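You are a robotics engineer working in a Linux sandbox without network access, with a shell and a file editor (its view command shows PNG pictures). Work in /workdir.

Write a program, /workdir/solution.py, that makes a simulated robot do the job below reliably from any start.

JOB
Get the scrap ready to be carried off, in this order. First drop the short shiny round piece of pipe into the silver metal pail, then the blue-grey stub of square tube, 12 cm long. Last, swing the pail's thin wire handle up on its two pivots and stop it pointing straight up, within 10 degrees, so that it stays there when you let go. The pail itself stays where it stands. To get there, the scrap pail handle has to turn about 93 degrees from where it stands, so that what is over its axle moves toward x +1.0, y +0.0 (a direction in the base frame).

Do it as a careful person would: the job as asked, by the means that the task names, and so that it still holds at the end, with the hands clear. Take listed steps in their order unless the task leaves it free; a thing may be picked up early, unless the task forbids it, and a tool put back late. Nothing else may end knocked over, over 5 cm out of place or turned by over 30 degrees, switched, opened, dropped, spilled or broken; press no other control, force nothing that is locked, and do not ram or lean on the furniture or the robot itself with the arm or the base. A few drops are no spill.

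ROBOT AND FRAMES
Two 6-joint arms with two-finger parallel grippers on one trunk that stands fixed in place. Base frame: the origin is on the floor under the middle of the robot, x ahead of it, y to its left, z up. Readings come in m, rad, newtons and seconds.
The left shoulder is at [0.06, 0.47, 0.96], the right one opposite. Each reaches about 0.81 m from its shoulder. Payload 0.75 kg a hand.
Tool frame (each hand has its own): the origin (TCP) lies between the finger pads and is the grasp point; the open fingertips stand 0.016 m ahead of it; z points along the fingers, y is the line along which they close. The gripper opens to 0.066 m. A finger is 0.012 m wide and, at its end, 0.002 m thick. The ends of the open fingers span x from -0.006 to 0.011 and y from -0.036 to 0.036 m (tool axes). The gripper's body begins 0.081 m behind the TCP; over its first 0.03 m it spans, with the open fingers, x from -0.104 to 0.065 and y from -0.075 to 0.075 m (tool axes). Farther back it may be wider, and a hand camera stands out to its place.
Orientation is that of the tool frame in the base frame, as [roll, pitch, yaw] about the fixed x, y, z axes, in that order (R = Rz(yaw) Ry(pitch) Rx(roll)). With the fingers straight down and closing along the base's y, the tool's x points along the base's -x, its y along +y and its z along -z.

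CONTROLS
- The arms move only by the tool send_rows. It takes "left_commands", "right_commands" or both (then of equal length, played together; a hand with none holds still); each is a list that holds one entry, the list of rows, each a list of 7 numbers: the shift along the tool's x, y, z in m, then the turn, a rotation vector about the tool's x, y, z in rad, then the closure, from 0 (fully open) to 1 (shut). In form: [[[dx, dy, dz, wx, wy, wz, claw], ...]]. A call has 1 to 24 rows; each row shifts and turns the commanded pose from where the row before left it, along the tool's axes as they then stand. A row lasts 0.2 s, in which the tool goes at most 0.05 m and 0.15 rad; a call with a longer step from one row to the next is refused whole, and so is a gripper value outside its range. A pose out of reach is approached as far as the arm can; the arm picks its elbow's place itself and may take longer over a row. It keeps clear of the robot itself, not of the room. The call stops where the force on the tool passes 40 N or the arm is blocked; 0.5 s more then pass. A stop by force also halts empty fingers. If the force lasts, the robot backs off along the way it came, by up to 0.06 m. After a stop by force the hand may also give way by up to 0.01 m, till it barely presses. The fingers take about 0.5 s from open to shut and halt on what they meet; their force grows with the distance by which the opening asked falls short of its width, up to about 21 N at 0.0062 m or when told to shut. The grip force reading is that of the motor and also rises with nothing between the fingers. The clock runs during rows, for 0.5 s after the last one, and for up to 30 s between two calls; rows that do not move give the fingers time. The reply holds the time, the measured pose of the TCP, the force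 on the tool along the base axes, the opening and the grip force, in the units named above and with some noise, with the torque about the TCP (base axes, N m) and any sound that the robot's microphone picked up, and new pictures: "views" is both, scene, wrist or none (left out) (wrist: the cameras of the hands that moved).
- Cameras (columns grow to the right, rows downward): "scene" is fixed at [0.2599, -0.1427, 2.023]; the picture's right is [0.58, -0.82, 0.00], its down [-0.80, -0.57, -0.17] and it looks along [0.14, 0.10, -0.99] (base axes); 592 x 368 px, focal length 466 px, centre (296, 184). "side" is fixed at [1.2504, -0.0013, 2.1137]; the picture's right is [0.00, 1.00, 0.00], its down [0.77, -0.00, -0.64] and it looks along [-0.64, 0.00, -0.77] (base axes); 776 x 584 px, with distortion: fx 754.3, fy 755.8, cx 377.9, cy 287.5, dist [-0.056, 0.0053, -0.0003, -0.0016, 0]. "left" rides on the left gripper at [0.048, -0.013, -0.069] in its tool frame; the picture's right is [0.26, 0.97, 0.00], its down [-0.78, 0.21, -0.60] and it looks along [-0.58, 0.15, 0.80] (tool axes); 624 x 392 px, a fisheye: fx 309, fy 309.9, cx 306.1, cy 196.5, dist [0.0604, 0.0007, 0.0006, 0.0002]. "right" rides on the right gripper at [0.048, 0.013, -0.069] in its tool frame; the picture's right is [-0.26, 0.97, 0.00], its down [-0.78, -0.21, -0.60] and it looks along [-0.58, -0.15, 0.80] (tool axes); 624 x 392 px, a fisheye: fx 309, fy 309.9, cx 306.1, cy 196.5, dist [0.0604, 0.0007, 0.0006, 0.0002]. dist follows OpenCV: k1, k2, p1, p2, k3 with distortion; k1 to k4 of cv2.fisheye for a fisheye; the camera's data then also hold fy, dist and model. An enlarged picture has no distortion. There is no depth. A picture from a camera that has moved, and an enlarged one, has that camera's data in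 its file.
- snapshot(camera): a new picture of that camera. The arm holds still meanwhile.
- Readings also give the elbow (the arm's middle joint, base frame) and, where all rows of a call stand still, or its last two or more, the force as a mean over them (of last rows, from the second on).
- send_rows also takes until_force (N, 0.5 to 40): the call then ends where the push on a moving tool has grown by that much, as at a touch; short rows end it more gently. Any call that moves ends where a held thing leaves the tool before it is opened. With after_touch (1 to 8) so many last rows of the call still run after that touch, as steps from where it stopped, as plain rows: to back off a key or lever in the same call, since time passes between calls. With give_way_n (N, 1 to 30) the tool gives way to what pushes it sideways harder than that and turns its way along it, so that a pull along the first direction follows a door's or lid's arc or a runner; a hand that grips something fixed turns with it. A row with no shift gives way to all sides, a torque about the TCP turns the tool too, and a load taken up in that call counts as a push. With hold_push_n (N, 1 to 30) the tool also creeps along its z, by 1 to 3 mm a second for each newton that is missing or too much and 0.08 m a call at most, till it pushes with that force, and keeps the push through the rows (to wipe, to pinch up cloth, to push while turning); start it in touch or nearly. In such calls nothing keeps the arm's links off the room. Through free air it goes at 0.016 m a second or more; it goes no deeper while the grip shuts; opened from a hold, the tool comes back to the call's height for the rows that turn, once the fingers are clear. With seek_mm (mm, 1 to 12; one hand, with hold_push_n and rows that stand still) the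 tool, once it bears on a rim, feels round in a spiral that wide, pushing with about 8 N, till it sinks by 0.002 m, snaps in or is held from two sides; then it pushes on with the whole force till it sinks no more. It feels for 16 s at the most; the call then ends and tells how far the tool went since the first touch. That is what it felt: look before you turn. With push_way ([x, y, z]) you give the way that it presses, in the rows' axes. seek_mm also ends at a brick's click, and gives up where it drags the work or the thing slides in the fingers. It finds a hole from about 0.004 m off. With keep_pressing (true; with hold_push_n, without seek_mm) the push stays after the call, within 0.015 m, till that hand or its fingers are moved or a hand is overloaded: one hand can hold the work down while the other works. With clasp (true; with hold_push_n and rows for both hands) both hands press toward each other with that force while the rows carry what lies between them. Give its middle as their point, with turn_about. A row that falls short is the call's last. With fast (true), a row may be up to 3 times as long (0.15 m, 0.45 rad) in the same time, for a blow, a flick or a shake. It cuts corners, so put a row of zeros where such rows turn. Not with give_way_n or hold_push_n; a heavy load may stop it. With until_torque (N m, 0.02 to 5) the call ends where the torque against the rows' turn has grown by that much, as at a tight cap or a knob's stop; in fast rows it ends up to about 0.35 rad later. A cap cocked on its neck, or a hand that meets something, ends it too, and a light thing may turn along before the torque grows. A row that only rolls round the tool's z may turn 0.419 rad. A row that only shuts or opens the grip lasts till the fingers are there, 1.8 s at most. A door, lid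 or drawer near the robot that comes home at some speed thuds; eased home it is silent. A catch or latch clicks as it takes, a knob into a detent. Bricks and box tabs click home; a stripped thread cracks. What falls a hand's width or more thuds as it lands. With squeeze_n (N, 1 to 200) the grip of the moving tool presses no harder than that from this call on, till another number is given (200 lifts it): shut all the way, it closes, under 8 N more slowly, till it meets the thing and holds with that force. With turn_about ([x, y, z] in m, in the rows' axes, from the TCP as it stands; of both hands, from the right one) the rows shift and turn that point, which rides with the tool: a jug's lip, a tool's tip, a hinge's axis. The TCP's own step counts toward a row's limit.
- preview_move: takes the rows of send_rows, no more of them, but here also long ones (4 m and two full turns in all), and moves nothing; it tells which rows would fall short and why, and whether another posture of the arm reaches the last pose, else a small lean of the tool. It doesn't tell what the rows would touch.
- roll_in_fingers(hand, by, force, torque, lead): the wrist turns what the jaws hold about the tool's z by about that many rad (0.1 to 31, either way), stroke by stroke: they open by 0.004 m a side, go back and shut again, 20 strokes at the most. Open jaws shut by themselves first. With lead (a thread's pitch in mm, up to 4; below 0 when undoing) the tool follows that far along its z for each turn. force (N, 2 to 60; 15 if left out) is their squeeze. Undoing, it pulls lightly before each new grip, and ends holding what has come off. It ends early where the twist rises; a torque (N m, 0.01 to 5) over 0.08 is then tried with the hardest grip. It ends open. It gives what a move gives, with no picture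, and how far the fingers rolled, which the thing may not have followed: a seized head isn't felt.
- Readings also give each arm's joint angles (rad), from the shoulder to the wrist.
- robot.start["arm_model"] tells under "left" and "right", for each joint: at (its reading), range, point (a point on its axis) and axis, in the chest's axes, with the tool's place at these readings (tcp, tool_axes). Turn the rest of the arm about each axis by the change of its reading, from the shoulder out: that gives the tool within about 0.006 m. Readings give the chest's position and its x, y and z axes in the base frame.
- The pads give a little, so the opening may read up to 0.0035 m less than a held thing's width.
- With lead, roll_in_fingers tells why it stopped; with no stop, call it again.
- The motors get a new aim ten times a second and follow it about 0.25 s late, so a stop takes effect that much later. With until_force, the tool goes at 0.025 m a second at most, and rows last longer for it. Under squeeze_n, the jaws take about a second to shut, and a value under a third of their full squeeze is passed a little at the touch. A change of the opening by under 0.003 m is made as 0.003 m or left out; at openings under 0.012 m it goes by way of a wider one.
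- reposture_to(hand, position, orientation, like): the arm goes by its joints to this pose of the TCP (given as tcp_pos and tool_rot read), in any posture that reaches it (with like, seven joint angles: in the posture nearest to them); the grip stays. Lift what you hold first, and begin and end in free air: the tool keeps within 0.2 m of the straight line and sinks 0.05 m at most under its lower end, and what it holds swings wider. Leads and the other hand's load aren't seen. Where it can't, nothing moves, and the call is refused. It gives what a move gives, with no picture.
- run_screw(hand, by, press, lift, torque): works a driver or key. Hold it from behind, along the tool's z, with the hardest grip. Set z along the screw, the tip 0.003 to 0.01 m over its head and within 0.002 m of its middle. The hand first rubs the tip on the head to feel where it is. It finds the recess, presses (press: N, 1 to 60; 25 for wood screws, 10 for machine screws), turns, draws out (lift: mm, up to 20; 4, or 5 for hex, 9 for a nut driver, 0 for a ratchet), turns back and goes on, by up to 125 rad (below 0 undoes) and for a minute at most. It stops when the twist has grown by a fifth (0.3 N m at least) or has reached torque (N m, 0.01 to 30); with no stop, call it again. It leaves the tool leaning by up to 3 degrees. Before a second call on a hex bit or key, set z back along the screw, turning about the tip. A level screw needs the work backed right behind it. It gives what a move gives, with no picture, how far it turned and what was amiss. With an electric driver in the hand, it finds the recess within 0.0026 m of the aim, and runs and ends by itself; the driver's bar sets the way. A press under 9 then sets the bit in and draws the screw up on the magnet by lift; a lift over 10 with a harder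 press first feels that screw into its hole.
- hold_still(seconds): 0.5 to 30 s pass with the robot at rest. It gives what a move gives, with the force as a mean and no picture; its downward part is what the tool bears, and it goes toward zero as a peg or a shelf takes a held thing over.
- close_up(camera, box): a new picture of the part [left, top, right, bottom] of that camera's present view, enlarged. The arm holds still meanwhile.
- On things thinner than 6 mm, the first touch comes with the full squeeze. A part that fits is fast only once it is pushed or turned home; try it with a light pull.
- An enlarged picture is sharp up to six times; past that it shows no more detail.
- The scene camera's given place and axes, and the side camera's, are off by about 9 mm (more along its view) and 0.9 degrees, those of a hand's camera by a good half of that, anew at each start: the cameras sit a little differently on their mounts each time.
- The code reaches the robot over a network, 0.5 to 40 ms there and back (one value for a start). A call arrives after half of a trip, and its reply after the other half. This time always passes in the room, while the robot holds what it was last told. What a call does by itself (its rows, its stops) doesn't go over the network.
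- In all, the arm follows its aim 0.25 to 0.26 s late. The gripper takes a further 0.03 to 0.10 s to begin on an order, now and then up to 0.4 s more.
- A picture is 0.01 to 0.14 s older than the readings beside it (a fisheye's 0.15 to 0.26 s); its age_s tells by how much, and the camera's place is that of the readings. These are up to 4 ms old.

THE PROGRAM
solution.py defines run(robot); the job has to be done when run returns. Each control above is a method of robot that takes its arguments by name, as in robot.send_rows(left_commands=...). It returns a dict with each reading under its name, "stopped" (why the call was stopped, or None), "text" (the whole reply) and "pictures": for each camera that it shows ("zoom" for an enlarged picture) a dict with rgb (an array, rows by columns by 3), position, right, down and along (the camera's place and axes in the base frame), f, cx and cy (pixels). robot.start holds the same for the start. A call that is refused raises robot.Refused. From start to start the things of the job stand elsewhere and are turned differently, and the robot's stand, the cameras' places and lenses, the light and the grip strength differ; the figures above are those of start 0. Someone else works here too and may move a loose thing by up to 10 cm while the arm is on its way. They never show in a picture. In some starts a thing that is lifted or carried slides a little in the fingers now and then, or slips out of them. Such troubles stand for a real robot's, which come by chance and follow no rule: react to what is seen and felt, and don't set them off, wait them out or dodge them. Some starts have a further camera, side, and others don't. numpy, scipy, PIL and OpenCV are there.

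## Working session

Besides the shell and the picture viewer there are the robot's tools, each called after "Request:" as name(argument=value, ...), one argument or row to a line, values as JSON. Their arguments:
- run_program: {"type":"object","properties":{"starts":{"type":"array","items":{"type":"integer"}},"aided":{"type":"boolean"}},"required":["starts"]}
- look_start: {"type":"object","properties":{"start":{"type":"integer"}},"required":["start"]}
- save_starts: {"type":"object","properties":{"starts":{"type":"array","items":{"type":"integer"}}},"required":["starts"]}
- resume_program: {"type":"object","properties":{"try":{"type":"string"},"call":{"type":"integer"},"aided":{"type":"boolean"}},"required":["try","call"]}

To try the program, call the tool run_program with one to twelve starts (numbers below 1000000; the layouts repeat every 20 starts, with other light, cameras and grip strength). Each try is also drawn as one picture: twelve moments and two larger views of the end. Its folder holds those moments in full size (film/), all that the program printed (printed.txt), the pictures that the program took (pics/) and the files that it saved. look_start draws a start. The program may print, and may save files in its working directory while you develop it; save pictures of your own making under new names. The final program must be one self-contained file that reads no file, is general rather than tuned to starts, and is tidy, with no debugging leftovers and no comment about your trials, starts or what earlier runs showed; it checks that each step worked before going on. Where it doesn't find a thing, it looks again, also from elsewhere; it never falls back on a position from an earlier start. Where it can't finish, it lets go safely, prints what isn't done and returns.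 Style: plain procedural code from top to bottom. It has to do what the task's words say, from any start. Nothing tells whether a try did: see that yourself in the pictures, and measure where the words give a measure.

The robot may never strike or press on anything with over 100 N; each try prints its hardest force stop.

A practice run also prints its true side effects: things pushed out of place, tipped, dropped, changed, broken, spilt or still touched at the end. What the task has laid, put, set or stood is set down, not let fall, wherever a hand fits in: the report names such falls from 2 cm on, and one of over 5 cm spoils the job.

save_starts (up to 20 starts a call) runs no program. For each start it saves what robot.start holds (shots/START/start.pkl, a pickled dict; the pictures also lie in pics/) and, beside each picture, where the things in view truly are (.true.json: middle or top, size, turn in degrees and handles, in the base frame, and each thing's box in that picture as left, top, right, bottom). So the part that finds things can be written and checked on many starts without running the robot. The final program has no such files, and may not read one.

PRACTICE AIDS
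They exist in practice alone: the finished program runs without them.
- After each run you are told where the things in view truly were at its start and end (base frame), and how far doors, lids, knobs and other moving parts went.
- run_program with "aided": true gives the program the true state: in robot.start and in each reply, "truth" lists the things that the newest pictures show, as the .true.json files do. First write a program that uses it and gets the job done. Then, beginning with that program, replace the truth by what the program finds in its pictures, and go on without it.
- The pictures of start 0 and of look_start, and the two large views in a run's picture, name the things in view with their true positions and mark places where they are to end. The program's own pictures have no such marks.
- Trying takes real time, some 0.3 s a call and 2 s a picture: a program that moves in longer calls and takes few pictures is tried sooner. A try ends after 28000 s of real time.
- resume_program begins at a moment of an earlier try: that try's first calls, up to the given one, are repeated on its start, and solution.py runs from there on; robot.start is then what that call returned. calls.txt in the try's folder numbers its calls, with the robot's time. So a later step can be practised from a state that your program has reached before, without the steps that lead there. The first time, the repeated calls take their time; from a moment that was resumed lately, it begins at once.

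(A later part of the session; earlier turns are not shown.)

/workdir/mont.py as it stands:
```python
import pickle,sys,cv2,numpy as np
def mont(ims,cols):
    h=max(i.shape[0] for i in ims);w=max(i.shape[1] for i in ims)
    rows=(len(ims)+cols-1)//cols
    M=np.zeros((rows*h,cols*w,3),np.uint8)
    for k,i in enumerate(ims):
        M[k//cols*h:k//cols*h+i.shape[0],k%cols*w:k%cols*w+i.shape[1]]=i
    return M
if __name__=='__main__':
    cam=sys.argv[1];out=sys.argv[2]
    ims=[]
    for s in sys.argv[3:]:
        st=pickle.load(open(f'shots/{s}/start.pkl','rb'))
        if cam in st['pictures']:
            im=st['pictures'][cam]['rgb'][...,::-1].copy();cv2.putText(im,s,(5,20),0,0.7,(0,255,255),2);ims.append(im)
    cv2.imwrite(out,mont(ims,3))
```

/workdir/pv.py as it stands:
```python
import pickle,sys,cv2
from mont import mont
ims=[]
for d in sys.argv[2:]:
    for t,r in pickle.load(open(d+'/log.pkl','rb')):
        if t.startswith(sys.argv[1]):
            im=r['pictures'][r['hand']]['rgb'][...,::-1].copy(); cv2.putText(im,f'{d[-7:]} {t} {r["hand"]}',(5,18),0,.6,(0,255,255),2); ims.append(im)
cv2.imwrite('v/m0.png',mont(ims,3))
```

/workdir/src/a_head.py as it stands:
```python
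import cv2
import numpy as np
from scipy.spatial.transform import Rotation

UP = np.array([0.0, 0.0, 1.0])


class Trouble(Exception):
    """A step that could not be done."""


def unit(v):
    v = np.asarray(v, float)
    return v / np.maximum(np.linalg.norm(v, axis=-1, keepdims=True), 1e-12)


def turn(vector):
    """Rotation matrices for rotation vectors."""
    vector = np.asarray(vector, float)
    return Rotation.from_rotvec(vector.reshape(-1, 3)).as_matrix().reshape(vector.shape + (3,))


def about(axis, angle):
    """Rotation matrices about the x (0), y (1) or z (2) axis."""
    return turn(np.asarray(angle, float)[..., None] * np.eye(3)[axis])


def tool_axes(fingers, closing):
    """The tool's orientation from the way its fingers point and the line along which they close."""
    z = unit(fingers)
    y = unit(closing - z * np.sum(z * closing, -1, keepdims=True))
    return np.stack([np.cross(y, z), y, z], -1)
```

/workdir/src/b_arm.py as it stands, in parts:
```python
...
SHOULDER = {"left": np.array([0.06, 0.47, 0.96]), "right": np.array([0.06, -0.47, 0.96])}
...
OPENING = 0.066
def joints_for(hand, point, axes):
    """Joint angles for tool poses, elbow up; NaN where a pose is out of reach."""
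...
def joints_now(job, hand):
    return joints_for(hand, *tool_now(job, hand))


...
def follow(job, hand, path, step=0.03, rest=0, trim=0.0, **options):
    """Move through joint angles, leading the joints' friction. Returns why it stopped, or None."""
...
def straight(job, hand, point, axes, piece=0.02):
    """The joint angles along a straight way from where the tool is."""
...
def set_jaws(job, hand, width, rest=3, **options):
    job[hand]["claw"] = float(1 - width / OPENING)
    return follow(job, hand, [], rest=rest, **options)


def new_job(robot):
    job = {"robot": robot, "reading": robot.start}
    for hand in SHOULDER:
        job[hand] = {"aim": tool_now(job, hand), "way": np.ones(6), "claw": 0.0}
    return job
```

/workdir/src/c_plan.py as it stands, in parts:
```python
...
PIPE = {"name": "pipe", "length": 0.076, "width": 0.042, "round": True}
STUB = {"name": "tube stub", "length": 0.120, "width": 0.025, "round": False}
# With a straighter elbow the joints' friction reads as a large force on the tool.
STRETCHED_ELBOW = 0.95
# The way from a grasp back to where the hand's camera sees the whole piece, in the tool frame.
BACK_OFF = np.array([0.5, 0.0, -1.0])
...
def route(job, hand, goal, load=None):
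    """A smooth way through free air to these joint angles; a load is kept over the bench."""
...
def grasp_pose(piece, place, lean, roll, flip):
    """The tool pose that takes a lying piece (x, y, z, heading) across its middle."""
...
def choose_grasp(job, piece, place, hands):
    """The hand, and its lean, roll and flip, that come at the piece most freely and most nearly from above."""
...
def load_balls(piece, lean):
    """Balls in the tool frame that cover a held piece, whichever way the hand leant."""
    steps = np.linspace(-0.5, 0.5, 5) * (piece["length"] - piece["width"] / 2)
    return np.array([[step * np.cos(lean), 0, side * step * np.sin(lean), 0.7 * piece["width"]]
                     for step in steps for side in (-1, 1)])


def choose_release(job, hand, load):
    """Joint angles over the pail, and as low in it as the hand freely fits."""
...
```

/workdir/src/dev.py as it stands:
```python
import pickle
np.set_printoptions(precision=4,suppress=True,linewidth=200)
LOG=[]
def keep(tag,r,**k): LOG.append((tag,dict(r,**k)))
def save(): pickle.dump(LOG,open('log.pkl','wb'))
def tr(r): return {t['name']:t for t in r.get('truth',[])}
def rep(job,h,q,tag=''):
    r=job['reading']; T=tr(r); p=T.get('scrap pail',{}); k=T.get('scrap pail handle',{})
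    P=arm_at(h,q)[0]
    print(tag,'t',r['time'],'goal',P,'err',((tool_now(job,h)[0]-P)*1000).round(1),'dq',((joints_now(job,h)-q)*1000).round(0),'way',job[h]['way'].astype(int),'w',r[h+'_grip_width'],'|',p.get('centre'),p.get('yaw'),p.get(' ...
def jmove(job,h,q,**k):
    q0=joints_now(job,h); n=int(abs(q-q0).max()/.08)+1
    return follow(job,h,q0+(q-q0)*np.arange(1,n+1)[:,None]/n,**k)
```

```bash
cd /workdir; sed -i 's/^STRETCHED_ELBOW = 0.95/STRETCHED_ELBOW = 0.9/' src/c_plan.py; cat > e7.py <<'EOF'
def snap(job,tag,h=None):
    r=job['reading']; keep(tag,r,hand=h)
    if r['stopped']: print(tag,r['stopped'])
def go(job,h,mk,**k):
    for _ in range(3):
        s=follow(job,h,mk(),**k)
        if not s: return
        print('STOP',s[:70],joints_now(job,h).round(2),job['reading'][h+'_wrist_force'])
        if 'left the tool' in s: return s
def run(robot):
    job=new_job(robot); keep('start',robot.start)
    T=tr(robot.start); job['pail']=np.array(T['scrap pail']['centre'][:2])
    known=dict(T)
    for piece,n in((PIPE,'pipe offcut'),(STUB,'marked tube stub')):
      for attempt in range(3):
        def where():
            known.update(tr(job['reading'])); t=known[n]
            return np.r_[t['centre'],np.radians(t['yaw'])]
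        place=where()
        h,w=choose_grasp(job,piece,place,['left','right'])
        p,A=grasp_pose(piece,place,*w)
        go(job,h,lambda:route(job,h,joints_for(h,p+.1*A@BACK_OFF,A)),rest=1,views='both')
        snap(job,n[:4]+' look',h)
        for d in(.1,.05):
            new=where()
            if np.abs(new-place).max()>.003:
                print('MOVED',n,d,place,new); place=new
                h,w=choose_grasp(job,piece,place,[h]); p,A=grasp_pose(piece,place,*w)
                go(job,h,lambda:route(job,h,joints_for(h,p+.1*A@BACK_OFF,A)),rest=1,views='both'); snap(job,n[:4]+' look',h)
            go(job,h,lambda:straight(job,h,p+.05*A@BACK_OFF,A),rest=1,views='wrist')
            if d==.1: snap(job,n[:4]+' near',h)
        go(job,h,lambda:straight(job,h,p,A,.01),step=.012,rest=1,views='wrist')
        snap(job,n[:4]+' at',h)
        set_jaws(job,h,0,rest=5,views='wrist'); snap(job,n[:4]+' shut',h); print(n[:4],'w',job['reading'][h+'_grip_width'],job['reading'][h+'_grasp_force'],(where()-place).round(3))
        s=go(job,h,lambda:straight(job,h,p+.06*UP,A))
        load=load_balls(piece,w[0]); rel=choose_release(job,h,load)
        s=s or go(job,h,lambda:np.vstack([route(job,h,rel[0],load),rel[1:]]),rest=1,views='wrist')
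        if not s: snap(job,n[:4]+' over',h)
        print(' w',job['reading'][h+'_grip_width'],'F',job['reading'][h+'_wrist_force'],job['reading']['time'])
        s=s or job['reading'][h+'_grip_width']<.01
        set_jaws(job,h,OPENING,rest=5); print(' ',[l for l in job['reading']['text'].split('\n') if 'heard' in l])
        home=joints_for(h,np.array([.3,SHOULDER[h][1],1.16]),tool_axes([0,0,-1],np.array([0,1.,0])))
        go(job,h,lambda:route(job,h,home),views='both',rest=1); snap(job,n[:4]+' after',h)
        if not s: break
        print('  after slip',where())
        if np.linalg.norm(where()[:2]-job['pail'])<.11: break
    known.update(tr(job['reading'])); print('pail',known['scrap pail']['centre'],T['scrap pail']['centre'])
    job['pail']=np.array(known['scrap pail']['centre'][:2])
    c=np.r_[job['pail'],1.04]
    h='right' if c[1]<=0 else 'left'; s=1 if h=='right' else -1
    R=tool_axes([1,0,0],np.array([0,0,-s*1.]))
    q=joints_for(h,c+[-.146-.10,0,.018],R)
    go(job,h,lambda:route(job,h,q),rest=1,views='wrist'); snap(job,'pail 100',h)
    for d in(.065,.04):
        go(job,h,lambda:straight(job,h,c+[-.146-d,0,.018],R),rest=1,views='wrist'); snap(job,'pail %d'%(d*1000),h)
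    save()
EOF
cat src/a_head.py src/b_arm.py src/c_plan.py src/dev.py e7.py > solution.py
```

```text
(no output)
```

Request:
run_program(
  starts=[0,2,5,6,7,8,9,10,11,12,13,14],
  aided=true,
)

```text
start 0: the program ran to its end; ended at 67 s after 28 calls; force stops 0; side effects: none; picture: runs/011_start0/film.png
truly, at the start (base frame, m): pipe offcut middle [0.464, 0.14, 0.821], turned -161.0 degrees; scrap pail middle [0.57, -0.05, 0.93], turned -90.0 degrees; marked tube stub middle [0.43, -0.29, 0.812], turned -90.0 degrees; scrap pail handle middle [0.477, -0.05, 1.035], turned to 93.0 degrees (shut 93.0, open -93.0); lid middle [0.5, 0.57, 0.919], turned -90.0 degrees; paint brush middle [0.37, 0.55, 0.808], turned -88.0 degrees; primer tin middle [0.5, 0.57, 0.858], turned -90.0 degrees; rag middle [0.492, 0.356, 0.804], its own corners [[0.367, 0.447, 0.802], [0.403, 0.231, 0.804], [0.618, 0.269, 0.803], [0.584, 0.479, 0.803]], 100% lying open
truly, at the end (base frame, m): pipe offcut middle [0.52, -0.103, 0.825], turned 136.0 degrees; scrap pail middle [0.57, -0.049, 0.93], turned -90.0 degrees; marked tube stub middle [0.599, -0.081, 0.816], turned -102.0 degrees; scrap pail handle middle [0.478, -0.049, 1.035], turned to 93.0 degrees (shut 93.0, open -93.0); lid middle [0.5, 0.57, 0.919], turned -90.0 degrees; paint brush middle [0.37, 0.55, 0.808], turned -88.0 degrees; primer tin middle [0.5, 0.57, 0.858], turned -90.0 degrees; rag middle [0.492, 0.356, 0.804], its own corners [[0.367, 0.447, 0.802], [0.403, 0.231, 0.804], [0.618, 0.269, 0.803], [0.584, 0.479, 0.803]], 100% lying open
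truly, parts that move: scrap pail handle turns from 93 (shut) to -93 (open) degrees: 93 at the start, 93 to 93 on the way, 93 at the end
pipe w 0.042 21.1 [-0.003  0.01   0.     0.035]
 w 0.042 F [-19.8, 21.3, -10.1] 20.0
  ['heard: thud']
mark w 0.0245 21.3 [0.    0.    0.001 0.   ]
 w 0.0245 F [-20.8, -19.4, -7.0] 48.7
  ['heard: thud']
pail [0.57, -0.049, 0.93] [0.57, -0.05, 0.93]

start 2: the program ran to its end; ended at 66 s after 28 calls; force stops 0; side effects: none; picture: runs/011_start2/film.png
truly, at the start (base frame, m): pipe offcut middle [0.353, 0.315, 0.821], turned 135.0 degrees; scrap pail middle [0.52, 0.1, 0.93], turned -90.0 degrees; marked tube stub middle [0.38, -0.14, 0.812], turned -90.0 degrees; scrap pail handle middle [0.427, 0.1, 1.035], turned to 93.0 degrees (shut 93.0, open -93.0); lid middle [0.45, 0.72, 0.919], turned -90.0 degrees; rag middle [0.442, 0.506, 0.804], its own corners [[0.317, 0.597, 0.802], [0.353, 0.381, 0.804], [0.568, 0.419, 0.803], [0.534, 0.629, 0.803]], 100% lying open; paint brush middle [0.32, 0.7, 0.808], turned -88.0 degrees; primer tin middle [0.45, 0.72, 0.858], turned -90.0 degrees
truly, at the end (base frame, m): pipe offcut middle [0.523, 0.055, 0.825], turned 140.0 degrees; scrap pail middle [0.52, 0.1, 0.93], turned -90.0 degrees; marked tube stub middle [0.543, 0.131, 0.835], turned -127.0 degrees; scrap pail handle middle [0.427, 0.1, 1.035], turned to 93.0 degrees (shut 93.0, open -93.0)
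truly, parts that move: scrap pail handle turns from 93 (shut) to -93 (open) degrees: 93 at the start, 93 to 93 on the way, 93 at the end
pipe w 0.041 32.6 [0.003 0.002 0.    0.   ]
 w 0.041 F [1.1, -1.5, 4.6] 20.6
  ['heard: thud']
mark w 0.0245 33.2 [0.    0.001 0.001 0.   ]
 w 0.0245 F [-11.2, -16.4, -5.9] 49.3
  ['heard: thud']
pail [0.52, 0.1, 0.93] [0.52, 0.1, 0.93]

start 5: the program ran to its end; ended at 68 s after 28 calls; force stops 0; side effects: none; picture: runs/011_start5/film.png
truly, at the start (base frame, m): pipe offcut middle [0.317, 0.198, 0.821], turned 100.0 degrees; scrap pail middle [0.52, 0.05, 0.93], turned -90.0 degrees; marked tube stub middle [0.38, -0.19, 0.812], turned -90.0 degrees; scrap pail handle middle [0.427, 0.05, 1.035], turned to 93.0 degrees (shut 93.0, open -93.0); lid middle [0.45, 0.67, 0.919], turned -90.0 degrees; rag middle [0.442, 0.456, 0.804], its own corners [[0.317, 0.547, 0.802], [0.353, 0.331, 0.804], [0.568, 0.369, 0.803], [0.534, 0.579, 0.803]], 100% lying open; paint brush middle [0.32, 0.65, 0.808], turned -88.0 degrees; primer tin middle [0.45, 0.67, 0.858], turned -90.0 degrees
truly, at the end (base frame, m): pipe offcut middle [0.568, 0.012, 0.825], turned 136.0 degrees; scrap pail middle [0.52, 0.05, 0.93], turned -90.0 degrees; marked tube stub middle [0.572, 0.082, 0.862], turned -167.0 degrees; scrap pail handle middle [0.428, 0.05, 1.035], turned to 93.0 degrees (shut 93.0, open -93.0)
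truly, parts that move: scrap pail handle turns from 93 (shut) to -93 (open) degrees: 93 at the start, 93 to 93 on the way, 93 at the end
pipe w 0.0403 32.8 [0.002 0.    0.    0.035]
 w 0.04 F [-0.8, -0.8, 3.3] 21.4
  ['heard: thud']
mark w 0.0242 33.1 [0.002 0.001 0.001 0.017]
 w 0.0242 F [-17.7, -20.0, -5.9] 50.4
  ['heard: thud']
pail [0.52, 0.05, 0.93] [0.52, 0.05, 0.93]

start 6: the program ran to its end; ended at 67 s after 28 calls; force stops 0; side effects: none; picture: runs/011_start6/film.png
truly, at the start (base frame, m): pipe offcut middle [0.268, 0.226, 0.821], turned -6.0 degrees; scrap pail middle [0.47, 0.0, 0.93], turned -90.0 degrees; marked tube stub middle [0.33, -0.24, 0.812], turned -90.0 degrees; scrap pail handle middle [0.377, 0.0, 1.035], turned to 93.0 degrees (shut 93.0, open -93.0); lid middle [0.4, 0.62, 0.919], turned -90.0 degrees; primer tin middle [0.4, 0.62, 0.858], turned -90.0 degrees; rag middle [0.392, 0.406, 0.804], its own corners [[0.267, 0.497, 0.802], [0.303, 0.281, 0.804], [0.518, 0.319, 0.803], [0.484, 0.529, 0.803]], 100% lying open; paint brush middle [0.27, 0.6, 0.808], turned -88.0 degrees; wire brush middle [0.56, 0.6, 0.82], turned -87.0 degrees
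truly, at the end (base frame, m): pipe offcut middle [0.5, -0.05, 0.825], turned -44.0 degrees; scrap pail middle [0.47, 0.0, 0.93], turned -90.0 degrees; marked tube stub middle [0.464, 0.041, 0.816], turned -130.0 degrees; scrap pail handle middle [0.378, 0.0, 1.035], turned to 93.0 degrees (shut 93.0, open -93.0); lid middle [0.4, 0.62, 0.919], turned -90.0 degrees; primer tin middle [0.4, 0.62, 0.858], turned -90.0 degrees; paint brush middle [0.27, 0.6, 0.808], turned -88.0 degrees; rag middle [0.392, 0.406, 0.804], its own corners [[0.267, 0.497, 0.802], [0.303, 0.281, 0.804], [0.518, 0.319, 0.803], [0.484, 0.529, 0.803]], 100% lying open; wire brush middle [0.56, 0.6, 0.82], turned -87.0 degrees
truly, parts that move: scrap pail handle turns from 93 (shut) to -93 (open) degrees: 93 at the start, 93 to 93 on the way, 93 at the end
pipe w 0.0413 30.8 [0.001 0.006 0.    0.   ]
 w 0.0413 F [2.3, -1.9, 5.5] 20.6
  ['heard: thud']
mark w 0.0241 31.2 [0.001 0.    0.001 0.07 ]
 w 0.0241 F [2.6, 2.0, 6.0] 50.1
  ['heard: thud']
pail [0.47, 0.0, 0.93] [0.47, 0.0, 0.93]

start 7: the program ran to its end; ended at 73 s after 30 calls; force stops 0; side effects: none; picture: runs/011_start7/film.png
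truly, at the start (base frame, m): pipe offcut middle [0.398, 0.178, 0.821], turned 167.0 degrees; scrap pail middle [0.57, -0.05, 0.93], turned -90.0 degrees; marked tube stub middle [0.43, -0.29, 0.812], turned -90.0 degrees; scrap pail handle middle [0.477, -0.05, 1.035], turned to 93.0 degrees (shut 93.0, open -93.0); lid middle [0.5, 0.57, 0.919], turned -90.0 degrees; paint brush middle [0.37, 0.55, 0.808], turned -88.0 degrees; primer tin middle [0.5, 0.57, 0.858], turned -90.0 degrees; rag middle [0.492, 0.356, 0.804], its own corners [[0.367, 0.447, 0.802], [0.403, 0.231, 0.804], [0.618, 0.269, 0.803], [0.584, 0.479, 0.803]], 100% lying open
truly, at the end (base frame, m): pipe offcut middle [0.518, -0.018, 0.842], turned 147.0 degrees; scrap pail middle [0.57, -0.049, 0.93], turned -90.0 degrees; marked tube stub middle [0.58, -0.017, 0.816], turned -96.0 degrees; scrap pail handle middle [0.478, -0.049, 1.035], turned to 93.0 degrees (shut 93.0, open -93.0); lid middle [0.5, 0.57, 0.919], turned -90.0 degrees; paint brush middle [0.37, 0.55, 0.808], turned -88.0 degrees; primer tin middle [0.5, 0.57, 0.858], turned -90.0 degrees; rag middle [0.492, 0.356, 0.804], its own corners [[0.367, 0.447, 0.802], [0.403, 0.231, 0.804], [0.618, 0.269, 0.803], [0.584, 0.479, 0.803]], 100% lying open
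truly, parts that move: scrap pail handle turns from 93 (shut) to -93 (open) degrees: 93 at the start, 93 to 93 on the way, 93 at the end
MOVED pipe offcut 0.05 [0.398  0.178  0.821  2.9147] [ 0.371   0.126   0.821  -2.0769]
pipe w 0.04 28.1 [ 0.002 -0.001  0.    -0.017]
 w 0.04 F [-19.9, 20.7, -10.4] 27.5
  ['heard: thud']
mark w 0.0243 28.3 [-0.002  0.     0.    -0.017]
 w 0.0243 F [-21.1, -19.0, -8.4] 56.2
  ['heard: thud']
pail [0.57, -0.049, 0.93] [0.57, -0.05, 0.93]

start 8: the program ran to its end; ended at 104 s after 44 calls; force stops 3, the hardest at 50 N; side effects: none; picture: runs/011_start8/film.png
truly, at the start (base frame, m): pipe offcut middle [0.455, 0.22, 0.821], turned -17.0 degrees; scrap pail middle [0.47, 0.0, 0.93], turned -90.0 degrees; marked tube stub middle [0.33, -0.24, 0.812], turned -90.0 degrees; scrap pail handle middle [0.377, 0.0, 1.035], turned to 93.0 degrees (shut 93.0, open -93.0); lid middle [0.4, 0.62, 0.919], turned -90.0 degrees; primer tin middle [0.4, 0.62, 0.858], turned -90.0 degrees; rag middle [0.392, 0.406, 0.804], its own corners [[0.267, 0.497, 0.802], [0.303, 0.281, 0.804], [0.518, 0.319, 0.803], [0.484, 0.529, 0.803]], 100% lying open; paint brush middle [0.27, 0.6, 0.808], turned -88.0 degrees; wire brush middle [0.56, 0.6, 0.82], turned -87.0 degrees
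truly, at the end (base frame, m): pipe offcut middle [0.516, -0.035, 0.825], turned -66.0 degrees; scrap pail middle [0.471, -0.001, 0.93], turned -90.0 degrees; marked tube stub middle [0.472, 0.014, 0.816], turned -157.0 degrees; scrap pail handle middle [0.378, -0.001, 1.035], turned to 93.0 degrees (shut 93.0, open -93.0); lid middle [0.4, 0.62, 0.919], turned -90.0 degrees; primer tin middle [0.4, 0.62, 0.858], turned -90.0 degrees; paint brush middle [0.27, 0.6, 0.808], turned -88.0 degrees; rag middle [0.392, 0.406, 0.804], its own corners [[0.267, 0.497, 0.802], [0.303, 0.281, 0.804], [0.518, 0.319, 0.803], [0.484, 0.529, 0.803]], 100% lying open; wire brush middle [0.56, 0.6, 0.82], turned -87.0 degrees
truly, parts that move: scrap pail handle turns from 93 (shut) to -93 (open) degrees: 93 at the start, 93 to 93 on the way, 93 at the end
pipe w 0.042 25.5 [ 0.    -0.001  0.     0.   ]
 w 0.0418 F [3.3, -1.9, 4.7] 20.3
  ['heard: thud']
MOVED marked tube stub 0.05 [ 0.33   -0.24    0.812  -1.5708] [ 0.278  -0.27    0.812  -1.5533]
STOP stopped in row 7 (right hand): the force on the tool passed its limit  [ 0.73  0.08  2.29 -0.01  0.74 -0.85] [2.9, 5.2, -1.4]
STOP stopped in row 5 (right hand): the force on the tool passed its limit  [ 0.74  0.07  2.3  -0.01  0.73 -0.84] [-7.0, -7.3, -0.3]
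STOP stopped in row 4 (right hand): the force on the tool passed its limit  [ 0.73  0.07  2.3  -0.01  0.73 -0.85] [-2.4, -2.6, 0.7]
mark at stopped in row 4 (right hand): the force on the tool passed its limit at 43 N (the readings are from after the stop); the commanded pose is now the measured one
mark w 0.0 20.0 [-0.014 -0.003  0.    -0.017]
 w 0.0 F [3.0, 1.5, 6.5] 58.6
  []
  after slip [ 0.264  -0.273   0.812  -1.5708]
mark w 0.0245 25.2 [-0.005  0.001  0.001 -0.052]
 w 0.0245 F [1.7, 0.7, 5.8] 87.1
  ['heard: thud']
pail [0.471, -0.001, 0.93] [0.47, 0.0, 0.93]

start 9: the program ran to its end; ended at 68 s after 28 calls; force stops 0; side effects: none; picture: runs/011_start9/film.png
truly, at the start (base frame, m): pipe offcut middle [0.522, 0.267, 0.821], turned 40.0 degrees; scrap pail middle [0.52, 0.05, 0.93], turned -90.0 degrees; marked tube stub middle [0.38, -0.19, 0.812], turned -90.0 degrees; scrap pail handle middle [0.427, 0.05, 1.035], turned to 93.0 degrees (shut 93.0, open -93.0); lid middle [0.45, 0.67, 0.919], turned -90.0 degrees; rag middle [0.442, 0.456, 0.804], its own corners [[0.317, 0.547, 0.802], [0.353, 0.331, 0.804], [0.568, 0.369, 0.803], [0.534, 0.579, 0.803]], 100% lying open; paint brush middle [0.32, 0.65, 0.808], turned -88.0 degrees; primer tin middle [0.45, 0.67, 0.858], turned -90.0 degrees
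truly, at the end (base frame, m): pipe offcut middle [0.555, 0.001, 0.825], turned 137.0 degrees; scrap pail middle [0.521, 0.049, 0.93], turned -90.0 degrees; marked tube stub middle [0.585, 0.065, 0.816], turned 103.0 degrees; scrap pail handle middle [0.428, 0.049, 1.035], turned to 93.0 degrees (shut 93.0, open -93.0)
truly, parts that move: scrap pail handle turns from 93 (shut) to -93 (open) degrees: 93 at the start, 93 to 93 on the way, 93 at the end
pipe w 0.0412 32.9 [ 0.001 -0.002  0.     0.017]
 w 0.0412 F [0.3, 0.3, 3.8] 20.7
  ['heard: thud']
mark w 0.0243 32.8 [0.002 0.    0.001 0.052]
 w 0.0243 F [-18.2, -20.8, -5.8] 50.4
  ['heard: thud']
pail [0.521, 0.049, 0.93] [0.52, 0.05, 0.93]

start 10: the program ran to its end; ended at 68 s after 28 calls; force stops 0; side effects: none; picture: runs/011_start10/film.png
truly, at the start (base frame, m): pipe offcut middle [0.398, 0.237, 0.821], turned -24.0 degrees; scrap pail middle [0.47, 0.0, 0.93], turned -90.0 degrees; marked tube stub middle [0.33, -0.24, 0.812], turned -90.0 degrees; scrap pail handle middle [0.377, 0.0, 1.035], turned to 93.0 degrees (shut 93.0, open -93.0); lid middle [0.4, 0.62, 0.919], turned -90.0 degrees; primer tin middle [0.4, 0.62, 0.858], turned -90.0 degrees; rag middle [0.392, 0.406, 0.804], its own corners [[0.267, 0.497, 0.802], [0.303, 0.281, 0.804], [0.518, 0.319, 0.803], [0.484, 0.529, 0.803]], 100% lying open; paint brush middle [0.27, 0.6, 0.808], turned -88.0 degrees; wire brush middle [0.56, 0.6, 0.82], turned -87.0 degrees
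truly, at the end (base frame, m): pipe offcut middle [0.508, -0.046, 0.825], turned -37.0 degrees; scrap pail middle [0.471, -0.001, 0.93], turned -90.0 degrees; marked tube stub middle [0.484, 0.033, 0.816], turned -151.0 degrees; scrap pail handle middle [0.379, -0.001, 1.035], turned to 93.0 degrees (shut 93.0, open -93.0); lid middle [0.4, 0.62, 0.919], turned -90.0 degrees; primer tin middle [0.4, 0.62, 0.858], turned -90.0 degrees; paint brush middle [0.27, 0.6, 0.808], turned -88.0 degrees; rag middle [0.392, 0.406, 0.804], its own corners [[0.267, 0.497, 0.802], [0.303, 0.281, 0.804], [0.518, 0.319, 0.803], [0.484, 0.529, 0.803]], 100% lying open; wire brush middle [0.56, 0.6, 0.82], turned -87.0 degrees
truly, parts that move: scrap pail handle turns from 93 (shut) to -93 (open) degrees: 93 at the start, 93 to 93 on the way, 93 at the end
pipe w 0.0406 33.1 [0.004 0.004 0.    0.017]
 w 0.0406 F [0.1, -0.4, 4.5] 20.8
  ['heard: thud']
mark w 0.0242 32.6 [0.003 0.001 0.001 0.035]
 w 0.0242 F [-6.3, -8.2, -1.3] 50.5
  ['heard: thud']
pail [0.471, -0.001, 0.93] [0.47, 0.0, 0.93]

start 11: the program ran to its end; ended at 66 s after 28 calls; force stops 0; side effects: none; picture: runs/011_start11/film.png
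truly, at the start (base frame, m): pipe offcut middle [0.403, 0.148, 0.821], turned -132.0 degrees; scrap pail middle [0.52, -0.05, 0.93], turned -90.0 degrees; marked tube stub middle [0.38, -0.29, 0.812], turned -90.0 degrees; scrap pail handle middle [0.427, -0.05, 1.035], turned to 93.0 degrees (shut 93.0, open -93.0); lid middle [0.45, 0.57, 0.919], turned -90.0 degrees; paint brush middle [0.32, 0.55, 0.808], turned -88.0 degrees; primer tin middle [0.45, 0.57, 0.858], turned -90.0 degrees; rag middle [0.442, 0.356, 0.804], its own corners [[0.317, 0.447, 0.802], [0.353, 0.231, 0.804], [0.568, 0.269, 0.803], [0.534, 0.479, 0.803]], 100% lying open
truly, at the end (base frame, m): pipe offcut middle [0.524, -0.062, 0.842], turned 71.0 degrees; scrap pail middle [0.52, -0.05, 0.93], turned -90.0 degrees; marked tube stub middle [0.586, -0.004, 0.864], turned 81.0 degrees; scrap pail handle middle [0.428, -0.05, 1.035], turned to 93.0 degrees (shut 93.0, open -93.0); lid middle [0.45, 0.57, 0.919], turned -90.0 degrees; paint brush middle [0.32, 0.55, 0.808], turned -88.0 degrees; primer tin middle [0.45, 0.57, 0.858], turned -90.0 degrees; rag middle [0.442, 0.356, 0.804], its own corners [[0.317, 0.447, 0.802], [0.353, 0.231, 0.804], [0.568, 0.269, 0.803], [0.534, 0.479, 0.803]], 100% lying open
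truly, parts that move: scrap pail handle turns from 93 (shut) to -93 (open) degrees: 93 at the start, 93 to 93 on the way, 93 at the end
pipe w 0.0418 32.7 [0.   0.   0.   0.14]
 w 0.0418 F [-18.2, 20.3, -6.6] 20.2
  ['heard: thud']
mark w 0.0243 33.3 [0.001 0.    0.    0.   ]
 w 0.0243 F [4.2, 2.9, 6.4] 49.3
  ['heard: thud']
pail [0.52, -0.05, 0.93] [0.52, -0.05, 0.93]

start 12: the program ran to its end; ended at 68 s after 28 calls; force stops 0; side effects: none; picture: runs/011_start12/film.png
truly, at the start (base frame, m): pipe offcut middle [0.437, 0.223, 0.821], turned 81.0 degrees; scrap pail middle [0.47, 0.0, 0.93], turned -90.0 degrees; marked tube stub middle [0.33, -0.24, 0.812], turned -90.0 degrees; scrap pail handle middle [0.377, 0.0, 1.035], turned to 93.0 degrees (shut 93.0, open -93.0); lid middle [0.4, 0.62, 0.919], turned -90.0 degrees; primer tin middle [0.4, 0.62, 0.858], turned -90.0 degrees; rag middle [0.392, 0.406, 0.804], its own corners [[0.267, 0.497, 0.802], [0.303, 0.281, 0.804], [0.518, 0.319, 0.803], [0.484, 0.529, 0.803]], 100% lying open; paint brush middle [0.27, 0.6, 0.808], turned -88.0 degrees; wire brush middle [0.56, 0.6, 0.82], turned -87.0 degrees
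truly, at the end (base frame, m): pipe offcut middle [0.467, -0.006, 0.842], turned 119.0 degrees; scrap pail middle [0.47, 0.0, 0.93], turned -90.0 degrees; marked tube stub middle [0.503, 0.014, 0.816], turned -32.0 degrees; scrap pail handle middle [0.378, 0.0, 1.035], turned to 93.0 degrees (shut 93.0, open -93.0); lid middle [0.4, 0.62, 0.919], turned -90.0 degrees; primer tin middle [0.4, 0.62, 0.858], turned -90.0 degrees; paint brush middle [0.27, 0.6, 0.808], turned -88.0 degrees; rag middle [0.392, 0.406, 0.804], its own corners [[0.267, 0.497, 0.802], [0.303, 0.281, 0.804], [0.518, 0.319, 0.803], [0.484, 0.529, 0.803]], 100% lying open; wire brush middle [0.56, 0.6, 0.82], turned -87.0 degrees
truly, parts that move: scrap pail handle turns from 93 (shut) to -93 (open) degrees: 93 at the start, 93 to 93 on the way, 93 at the end
pipe w 0.041 32.7 [-0.003  0.001  0.    -0.017]
 w 0.041 F [3.2, -2.2, 5.0] 21.1
  ['heard: thud']
mark w 0.0243 32.9 [0.    0.001 0.001 0.   ]
 w 0.0243 F [2.2, 0.7, 5.9] 50.0
  []
pail [0.47, 0.0, 0.93] [0.47, 0.0, 0.93]

start 13: the program ran to its end; ended at 73 s after 30 calls; force stops 0; side effects: none; picture: runs/011_start13/film.png
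truly, at the start (base frame, m): pipe offcut middle [0.377, 0.124, 0.821], turned 4.0 degrees; scrap pail middle [0.57, -0.05, 0.93], turned -90.0 degrees; marked tube stub middle [0.43, -0.29, 0.812], turned -90.0 degrees; scrap pail handle middle [0.477, -0.05, 1.035], turned to 93.0 degrees (shut 93.0, open -93.0); lid middle [0.5, 0.57, 0.919], turned -90.0 degrees; paint brush middle [0.37, 0.55, 0.808], turned -88.0 degrees; primer tin middle [0.5, 0.57, 0.858], turned -90.0 degrees; rag middle [0.492, 0.356, 0.804], its own corners [[0.367, 0.447, 0.802], [0.403, 0.231, 0.804], [0.618, 0.269, 0.803], [0.584, 0.479, 0.803]], 100% lying open
truly, at the end (base frame, m): pipe offcut middle [0.533, -0.089, 0.825], turned -19.0 degrees; scrap pail middle [0.571, -0.05, 0.93], turned -90.0 degrees; marked tube stub middle [0.609, -0.104, 0.816], turned -142.0 degrees; scrap pail handle middle [0.478, -0.05, 1.035], turned to 93.0 degrees (shut 93.0, open -93.0); lid middle [0.5, 0.57, 0.919], turned -90.0 degrees; paint brush middle [0.37, 0.55, 0.808], turned -88.0 degrees; primer tin middle [0.5, 0.57, 0.858], turned -90.0 degrees; rag middle [0.492, 0.356, 0.804], its own corners [[0.367, 0.447, 0.802], [0.403, 0.231, 0.804], [0.618, 0.269, 0.803], [0.584, 0.479, 0.803]], 100% lying open
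truly, parts that move: scrap pail handle turns from 93 (shut) to -93 (open) degrees: 93 at the start, 93 to 93 on the way, 93 at the end
MOVED pipe offcut 0.05 [0.377  0.124  0.821  0.0698] [ 0.45    0.068   0.821  -0.8029]
pipe w 0.0418 27.1 [0.006 0.003 0.    0.   ]
 w 0.0413 F [-16.5, 16.4, 0.2] 27.7
  ['heard: thud']
mark w 0.0245 26.3 [0.    0.    0.    0.017]
 w 0.0245 F [-19.2, -15.7, -5.1] 56.6
  ['heard: thud']
pail [0.571, -0.05, 0.93] [0.57, -0.05, 0.93]

start 14: the program ran to its end; ended at 91 s after 39 calls; force stops 0; side effects: none; picture: runs/011_start14/film.png
truly, at the start (base frame, m): pipe offcut middle [0.535, 0.247, 0.821], turned 106.0 degrees; scrap pail middle [0.57, 0.05, 0.93], turned -90.0 degrees; marked tube stub middle [0.43, -0.19, 0.812], turned -90.0 degrees; scrap pail handle middle [0.477, 0.05, 1.035], turned to 93.0 degrees (shut 93.0, open -93.0); lid middle [0.5, 0.67, 0.919], turned -90.0 degrees; paint brush middle [0.37, 0.65, 0.808], turned -88.0 degrees; rag middle [0.492, 0.456, 0.804], its own corners [[0.367, 0.547, 0.802], [0.403, 0.331, 0.804], [0.618, 0.369, 0.803], [0.584, 0.579, 0.803]], 100% lying open; primer tin middle [0.5, 0.67, 0.858], turned -90.0 degrees
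truly, at the end (base frame, m): pipe offcut middle [0.58, 0.099, 0.825], turned 105.0 degrees; scrap pail middle [0.57, 0.05, 0.93], turned -90.0 degrees; marked tube stub middle [0.603, 0.014, 0.816], turned -139.0 degrees; scrap pail handle middle [0.477, 0.05, 1.035], turned to 93.0 degrees (shut 93.0, open -93.0)
truly, parts that move: scrap pail handle turns from 93 (shut) to -93 (open) degrees: 93 at the start, 93 to 93 on the way, 93 at the end
pipe w 0.0414 23.7 [-0.003 -0.001  0.    -0.035]
STOP stopped in row 1 (left hand): the held thing left the tool; the comman [-0.27  0.5   1.53 -0.56  0.9  -1.8 ] [-8.2, 2.7, -1.4]
 w 0.0 F [-8.2, 2.7, -1.4] 15.0
  []
  after slip [0.536  0.236  0.821  1.9024]
pipe w 0.0418 23.5 [0.001 0.    0.    0.   ]
 w 0.0414 F [-19.8, 15.7, -7.8] 45.3
  ['heard: thud']
mark w 0.0245 24.3 [0.    0.    0.001 0.   ]
 w 0.0245 F [-17.5, -19.3, -9.1] 74.4
  ['heard: thud']
pail [0.57, 0.05, 0.93] [0.57, 0.05, 0.93]
```

```bash
cd /workdir; python3 - <<'EOF'
import pickle
for s in (7,8,13):
    for t,r in pickle.load(open(f'runs/011_start{s}/log.pkl','rb'))[:14]:
        T={k['name']:k for k in r.get('truth',[])}
        h=r.get('hand') or 'left'
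        print(s,t,r['time'],r[h+'_tcp_pos'],[(n[:4],T[n]['centre'],T[n]['yaw']) for n in ('pipe offcut','marked tube stub') if n in T])
EOF
python3 pv.py mark runs/011_start8
```

```text
7 start 0.0 [0.3, 0.4696, 1.158] [('pipe', [0.398, 0.178, 0.821], 167.0), ('mark', [0.43, -0.29, 0.812], -90.0)]
7 pipe look 6.2 [0.3498, 0.1914, 0.9231] [('pipe', [0.398, 0.178, 0.821], 167.0), ('mark', [0.43, -0.29, 0.812], -90.0)]
7 pipe near 7.6 [0.3736, 0.1864, 0.8736] [('pipe', [0.371, 0.126, 0.821], -119.0), ('mark', [0.43, -0.29, 0.812], -90.0)]
7 pipe look 13.9 [0.3961, 0.173, 0.9247] [('pipe', [0.371, 0.126, 0.821], -119.0), ('mark', [0.43, -0.29, 0.812], -90.0)]
7 pipe at 17.5 [0.3715, 0.1281, 0.8237] [('pipe', [0.371, 0.126, 0.821], -119.0), ('mark', [0.43, -0.29, 0.812], -90.0)]
7 pipe shut 19.4 [0.3719, 0.1276, 0.8233] [('pipe', [0.373, 0.125, 0.821], -120.0), ('mark', [0.43, -0.29, 0.812], -90.0)]
7 pipe over 27.5 [0.5407, -0.0208, 1.1458] [('pipe', [0.525, -0.032, 1.143], -52.0), ('mark', [0.43, -0.29, 0.812], -90.0)]
7 pipe after 35.4 [0.2979, 0.4706, 1.1592] [('pipe', [0.518, -0.018, 0.842], 112.0), ('mark', [0.43, -0.29, 0.812], -90.0)]
7 mark look 41.7 [0.429, -0.341, 0.9241] [('pipe', [0.518, -0.018, 0.842], 112.0), ('mark', [0.43, -0.29, 0.812], -90.0)]
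7 mark near 43.0 [0.4294, -0.316, 0.8754] [('pipe', [0.518, -0.018, 0.842], 112.0), ('mark', [0.43, -0.29, 0.812], -90.0)]
7 mark at 46.0 [0.429, -0.2912, 0.8245] [('pipe', [0.518, -0.018, 0.842], 112.0), ('mark', [0.43, -0.29, 0.812], -90.0)]
7 mark shut 47.7 [0.4285, -0.2911, 0.8232] [('pipe', [0.518, -0.018, 0.842], 112.0), ('mark', [0.428, -0.29, 0.812], -91.0)]
7 mark over 56.2 [0.5965, -0.0286, 1.0685] [('pipe', [0.518, -0.018, 0.842], 112.0), ('mark', [0.612, -0.026, 1.056], -143.0)]
7 mark after 64.4 [0.2981, -0.4699, 1.1603] [('pipe', [0.518, -0.018, 0.842], 147.0), ('mark', [0.58, -0.017, 0.816], -96.0)]
8 start 0.0 [0.3003, 0.4697, 1.1583] [('pipe', [0.455, 0.22, 0.821], -17.0), ('mark', [0.33, -0.24, 0.812], -90.0)]
8 pipe look 6.2 [0.4049, 0.2624, 0.9239] [('pipe', [0.455, 0.22, 0.821], -17.0), ('mark', [0.33, -0.24, 0.812], -90.0)]
8 pipe near 7.5 [0.4314, 0.2444, 0.8791] [('pipe', [0.455, 0.22, 0.821], -17.0), ('mark', [0.33, -0.24, 0.812], -90.0)]
8 pipe at 10.3 [0.4558, 0.2243, 0.8323] [('pipe', [0.455, 0.22, 0.821], -17.0), ('mark', [0.33, -0.24, 0.812], -90.0)]
8 pipe shut 12.0 [0.4561, 0.2229, 0.8324] [('pipe', [0.455, 0.219, 0.821], -17.0), ('mark', [0.33, -0.24, 0.812], -90.0)]
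8 pipe over 20.3 [0.4887, -0.0188, 1.0476] [('pipe', [0.49, -0.029, 1.043], -48.0), ('mark', [0.33, -0.24, 0.812], -90.0)]
8 pipe after 29.0 [0.2979, 0.4695, 1.1598] [('pipe', [0.516, -0.036, 0.825], -66.0), ('mark', [0.33, -0.24, 0.812], -90.0)]
8 mark look 35.1 [0.3285, -0.2929, 0.9229] [('pipe', [0.516, -0.036, 0.825], -66.0), ('mark', [0.33, -0.24, 0.812], -90.0)]
8 mark near 36.4 [0.3296, -0.2679, 0.8728] [('pipe', [0.516, -0.036, 0.825], -66.0), ('mark', [0.278, -0.27, 0.812], -89.0)]
8 mark look 42.5 [0.2779, -0.3216, 0.9209] [('pipe', [0.516, -0.036, 0.825], -66.0), ('mark', [0.247, -0.288, 0.812], -89.0)]
8 mark at 48.6 [0.2832, -0.2701, 0.8408] [('pipe', [0.516, -0.036, 0.825], -66.0), ('mark', [0.256, -0.272, 0.812], -89.0)]
8 mark shut 50.5 [0.2836, -0.2704, 0.8407] [('pipe', [0.516, -0.036, 0.825], -66.0), ('mark', [0.264, -0.273, 0.812], -90.0)]
8 mark over 58.6 [0.4833, 0.0182, 1.0652] [('pipe', [0.516, -0.036, 0.825], -66.0), ('mark', [0.264, -0.273, 0.812], -90.0)]
8 mark after 67.0 [0.2974, -0.4712, 1.16] [('pipe', [0.516, -0.036, 0.825], -66.0), ('mark', [0.264, -0.273, 0.812], -90.0)]
13 start 0.0 [0.3004, 0.4702, 1.1576] [('pipe', [0.377, 0.124, 0.821], 4.0), ('mark', [0.43, -0.29, 0.812], -90.0)]
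13 pipe look 6.2 [0.3278, 0.1226, 0.9232] [('pipe', [0.377, 0.124, 0.821], 4.0), ('mark', [0.43, -0.29, 0.812], -90.0)]
13 pipe near 7.5 [0.3525, 0.1255, 0.8732] [('pipe', [0.45, 0.068, 0.821], -46.0), ('mark', [0.43, -0.29, 0.812], -90.0)]
13 pipe look 13.8 [0.4581, 0.1031, 0.9392] [('pipe', [0.45, 0.068, 0.821], -46.0), ('mark', [0.43, -0.29, 0.812], -90.0)]
13 pipe at 17.2 [0.4524, 0.0743, 0.8324] [('pipe', [0.45, 0.068, 0.821], -46.0), ('mark', [0.43, -0.29, 0.812], -90.0)]
13 pipe shut 19.0 [0.4526, 0.0728, 0.8328] [('pipe', [0.456, 0.071, 0.821], -46.0), ('mark', [0.43, -0.29, 0.812], -90.0)]
13 pipe over 27.7 [0.5784, -0.0448, 1.1408] [('pipe', [0.61, -0.033, 1.147], -27.0), ('mark', [0.43, -0.29, 0.812], -90.0)]
13 pipe after 35.9 [0.2972, 0.4694, 1.1599] [('pipe', [0.579, -0.018, 0.825], -26.0), ('mark', [0.43, -0.29, 0.812], -90.0)]
13 mark look 42.0 [0.4284, -0.3398, 0.9236] [('pipe', [0.579, -0.018, 0.825], -26.0), ('mark', [0.43, -0.29, 0.812], -90.0)]
13 mark near 43.4 [0.4302, -0.3147, 0.8735] [('pipe', [0.579, -0.018, 0.825], -26.0), ('mark', [0.43, -0.29, 0.812], -90.0)]
13 mark at 46.2 [0.4289, -0.2927, 0.8245] [('pipe', [0.579, -0.018, 0.825], -26.0), ('mark', [0.43, -0.29, 0.812], -90.0)]
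13 mark shut 48.2 [0.4283, -0.2927, 0.8232] [('pipe', [0.579, -0.018, 0.825], -26.0), ('mark', [0.43, -0.29, 0.812], -89.0)]
13 mark over 56.6 [0.5943, -0.0271, 1.068] [('pipe', [0.579, -0.018, 0.825], -26.0), ('mark', [0.597, -0.013, 1.063], -138.0)]
13 mark after 64.7 [0.2969, -0.4697, 1.1606] [('pipe', [0.533, -0.089, 0.825], -19.0), ('mark', [0.609, -0.104, 0.816], -142.0)]
```

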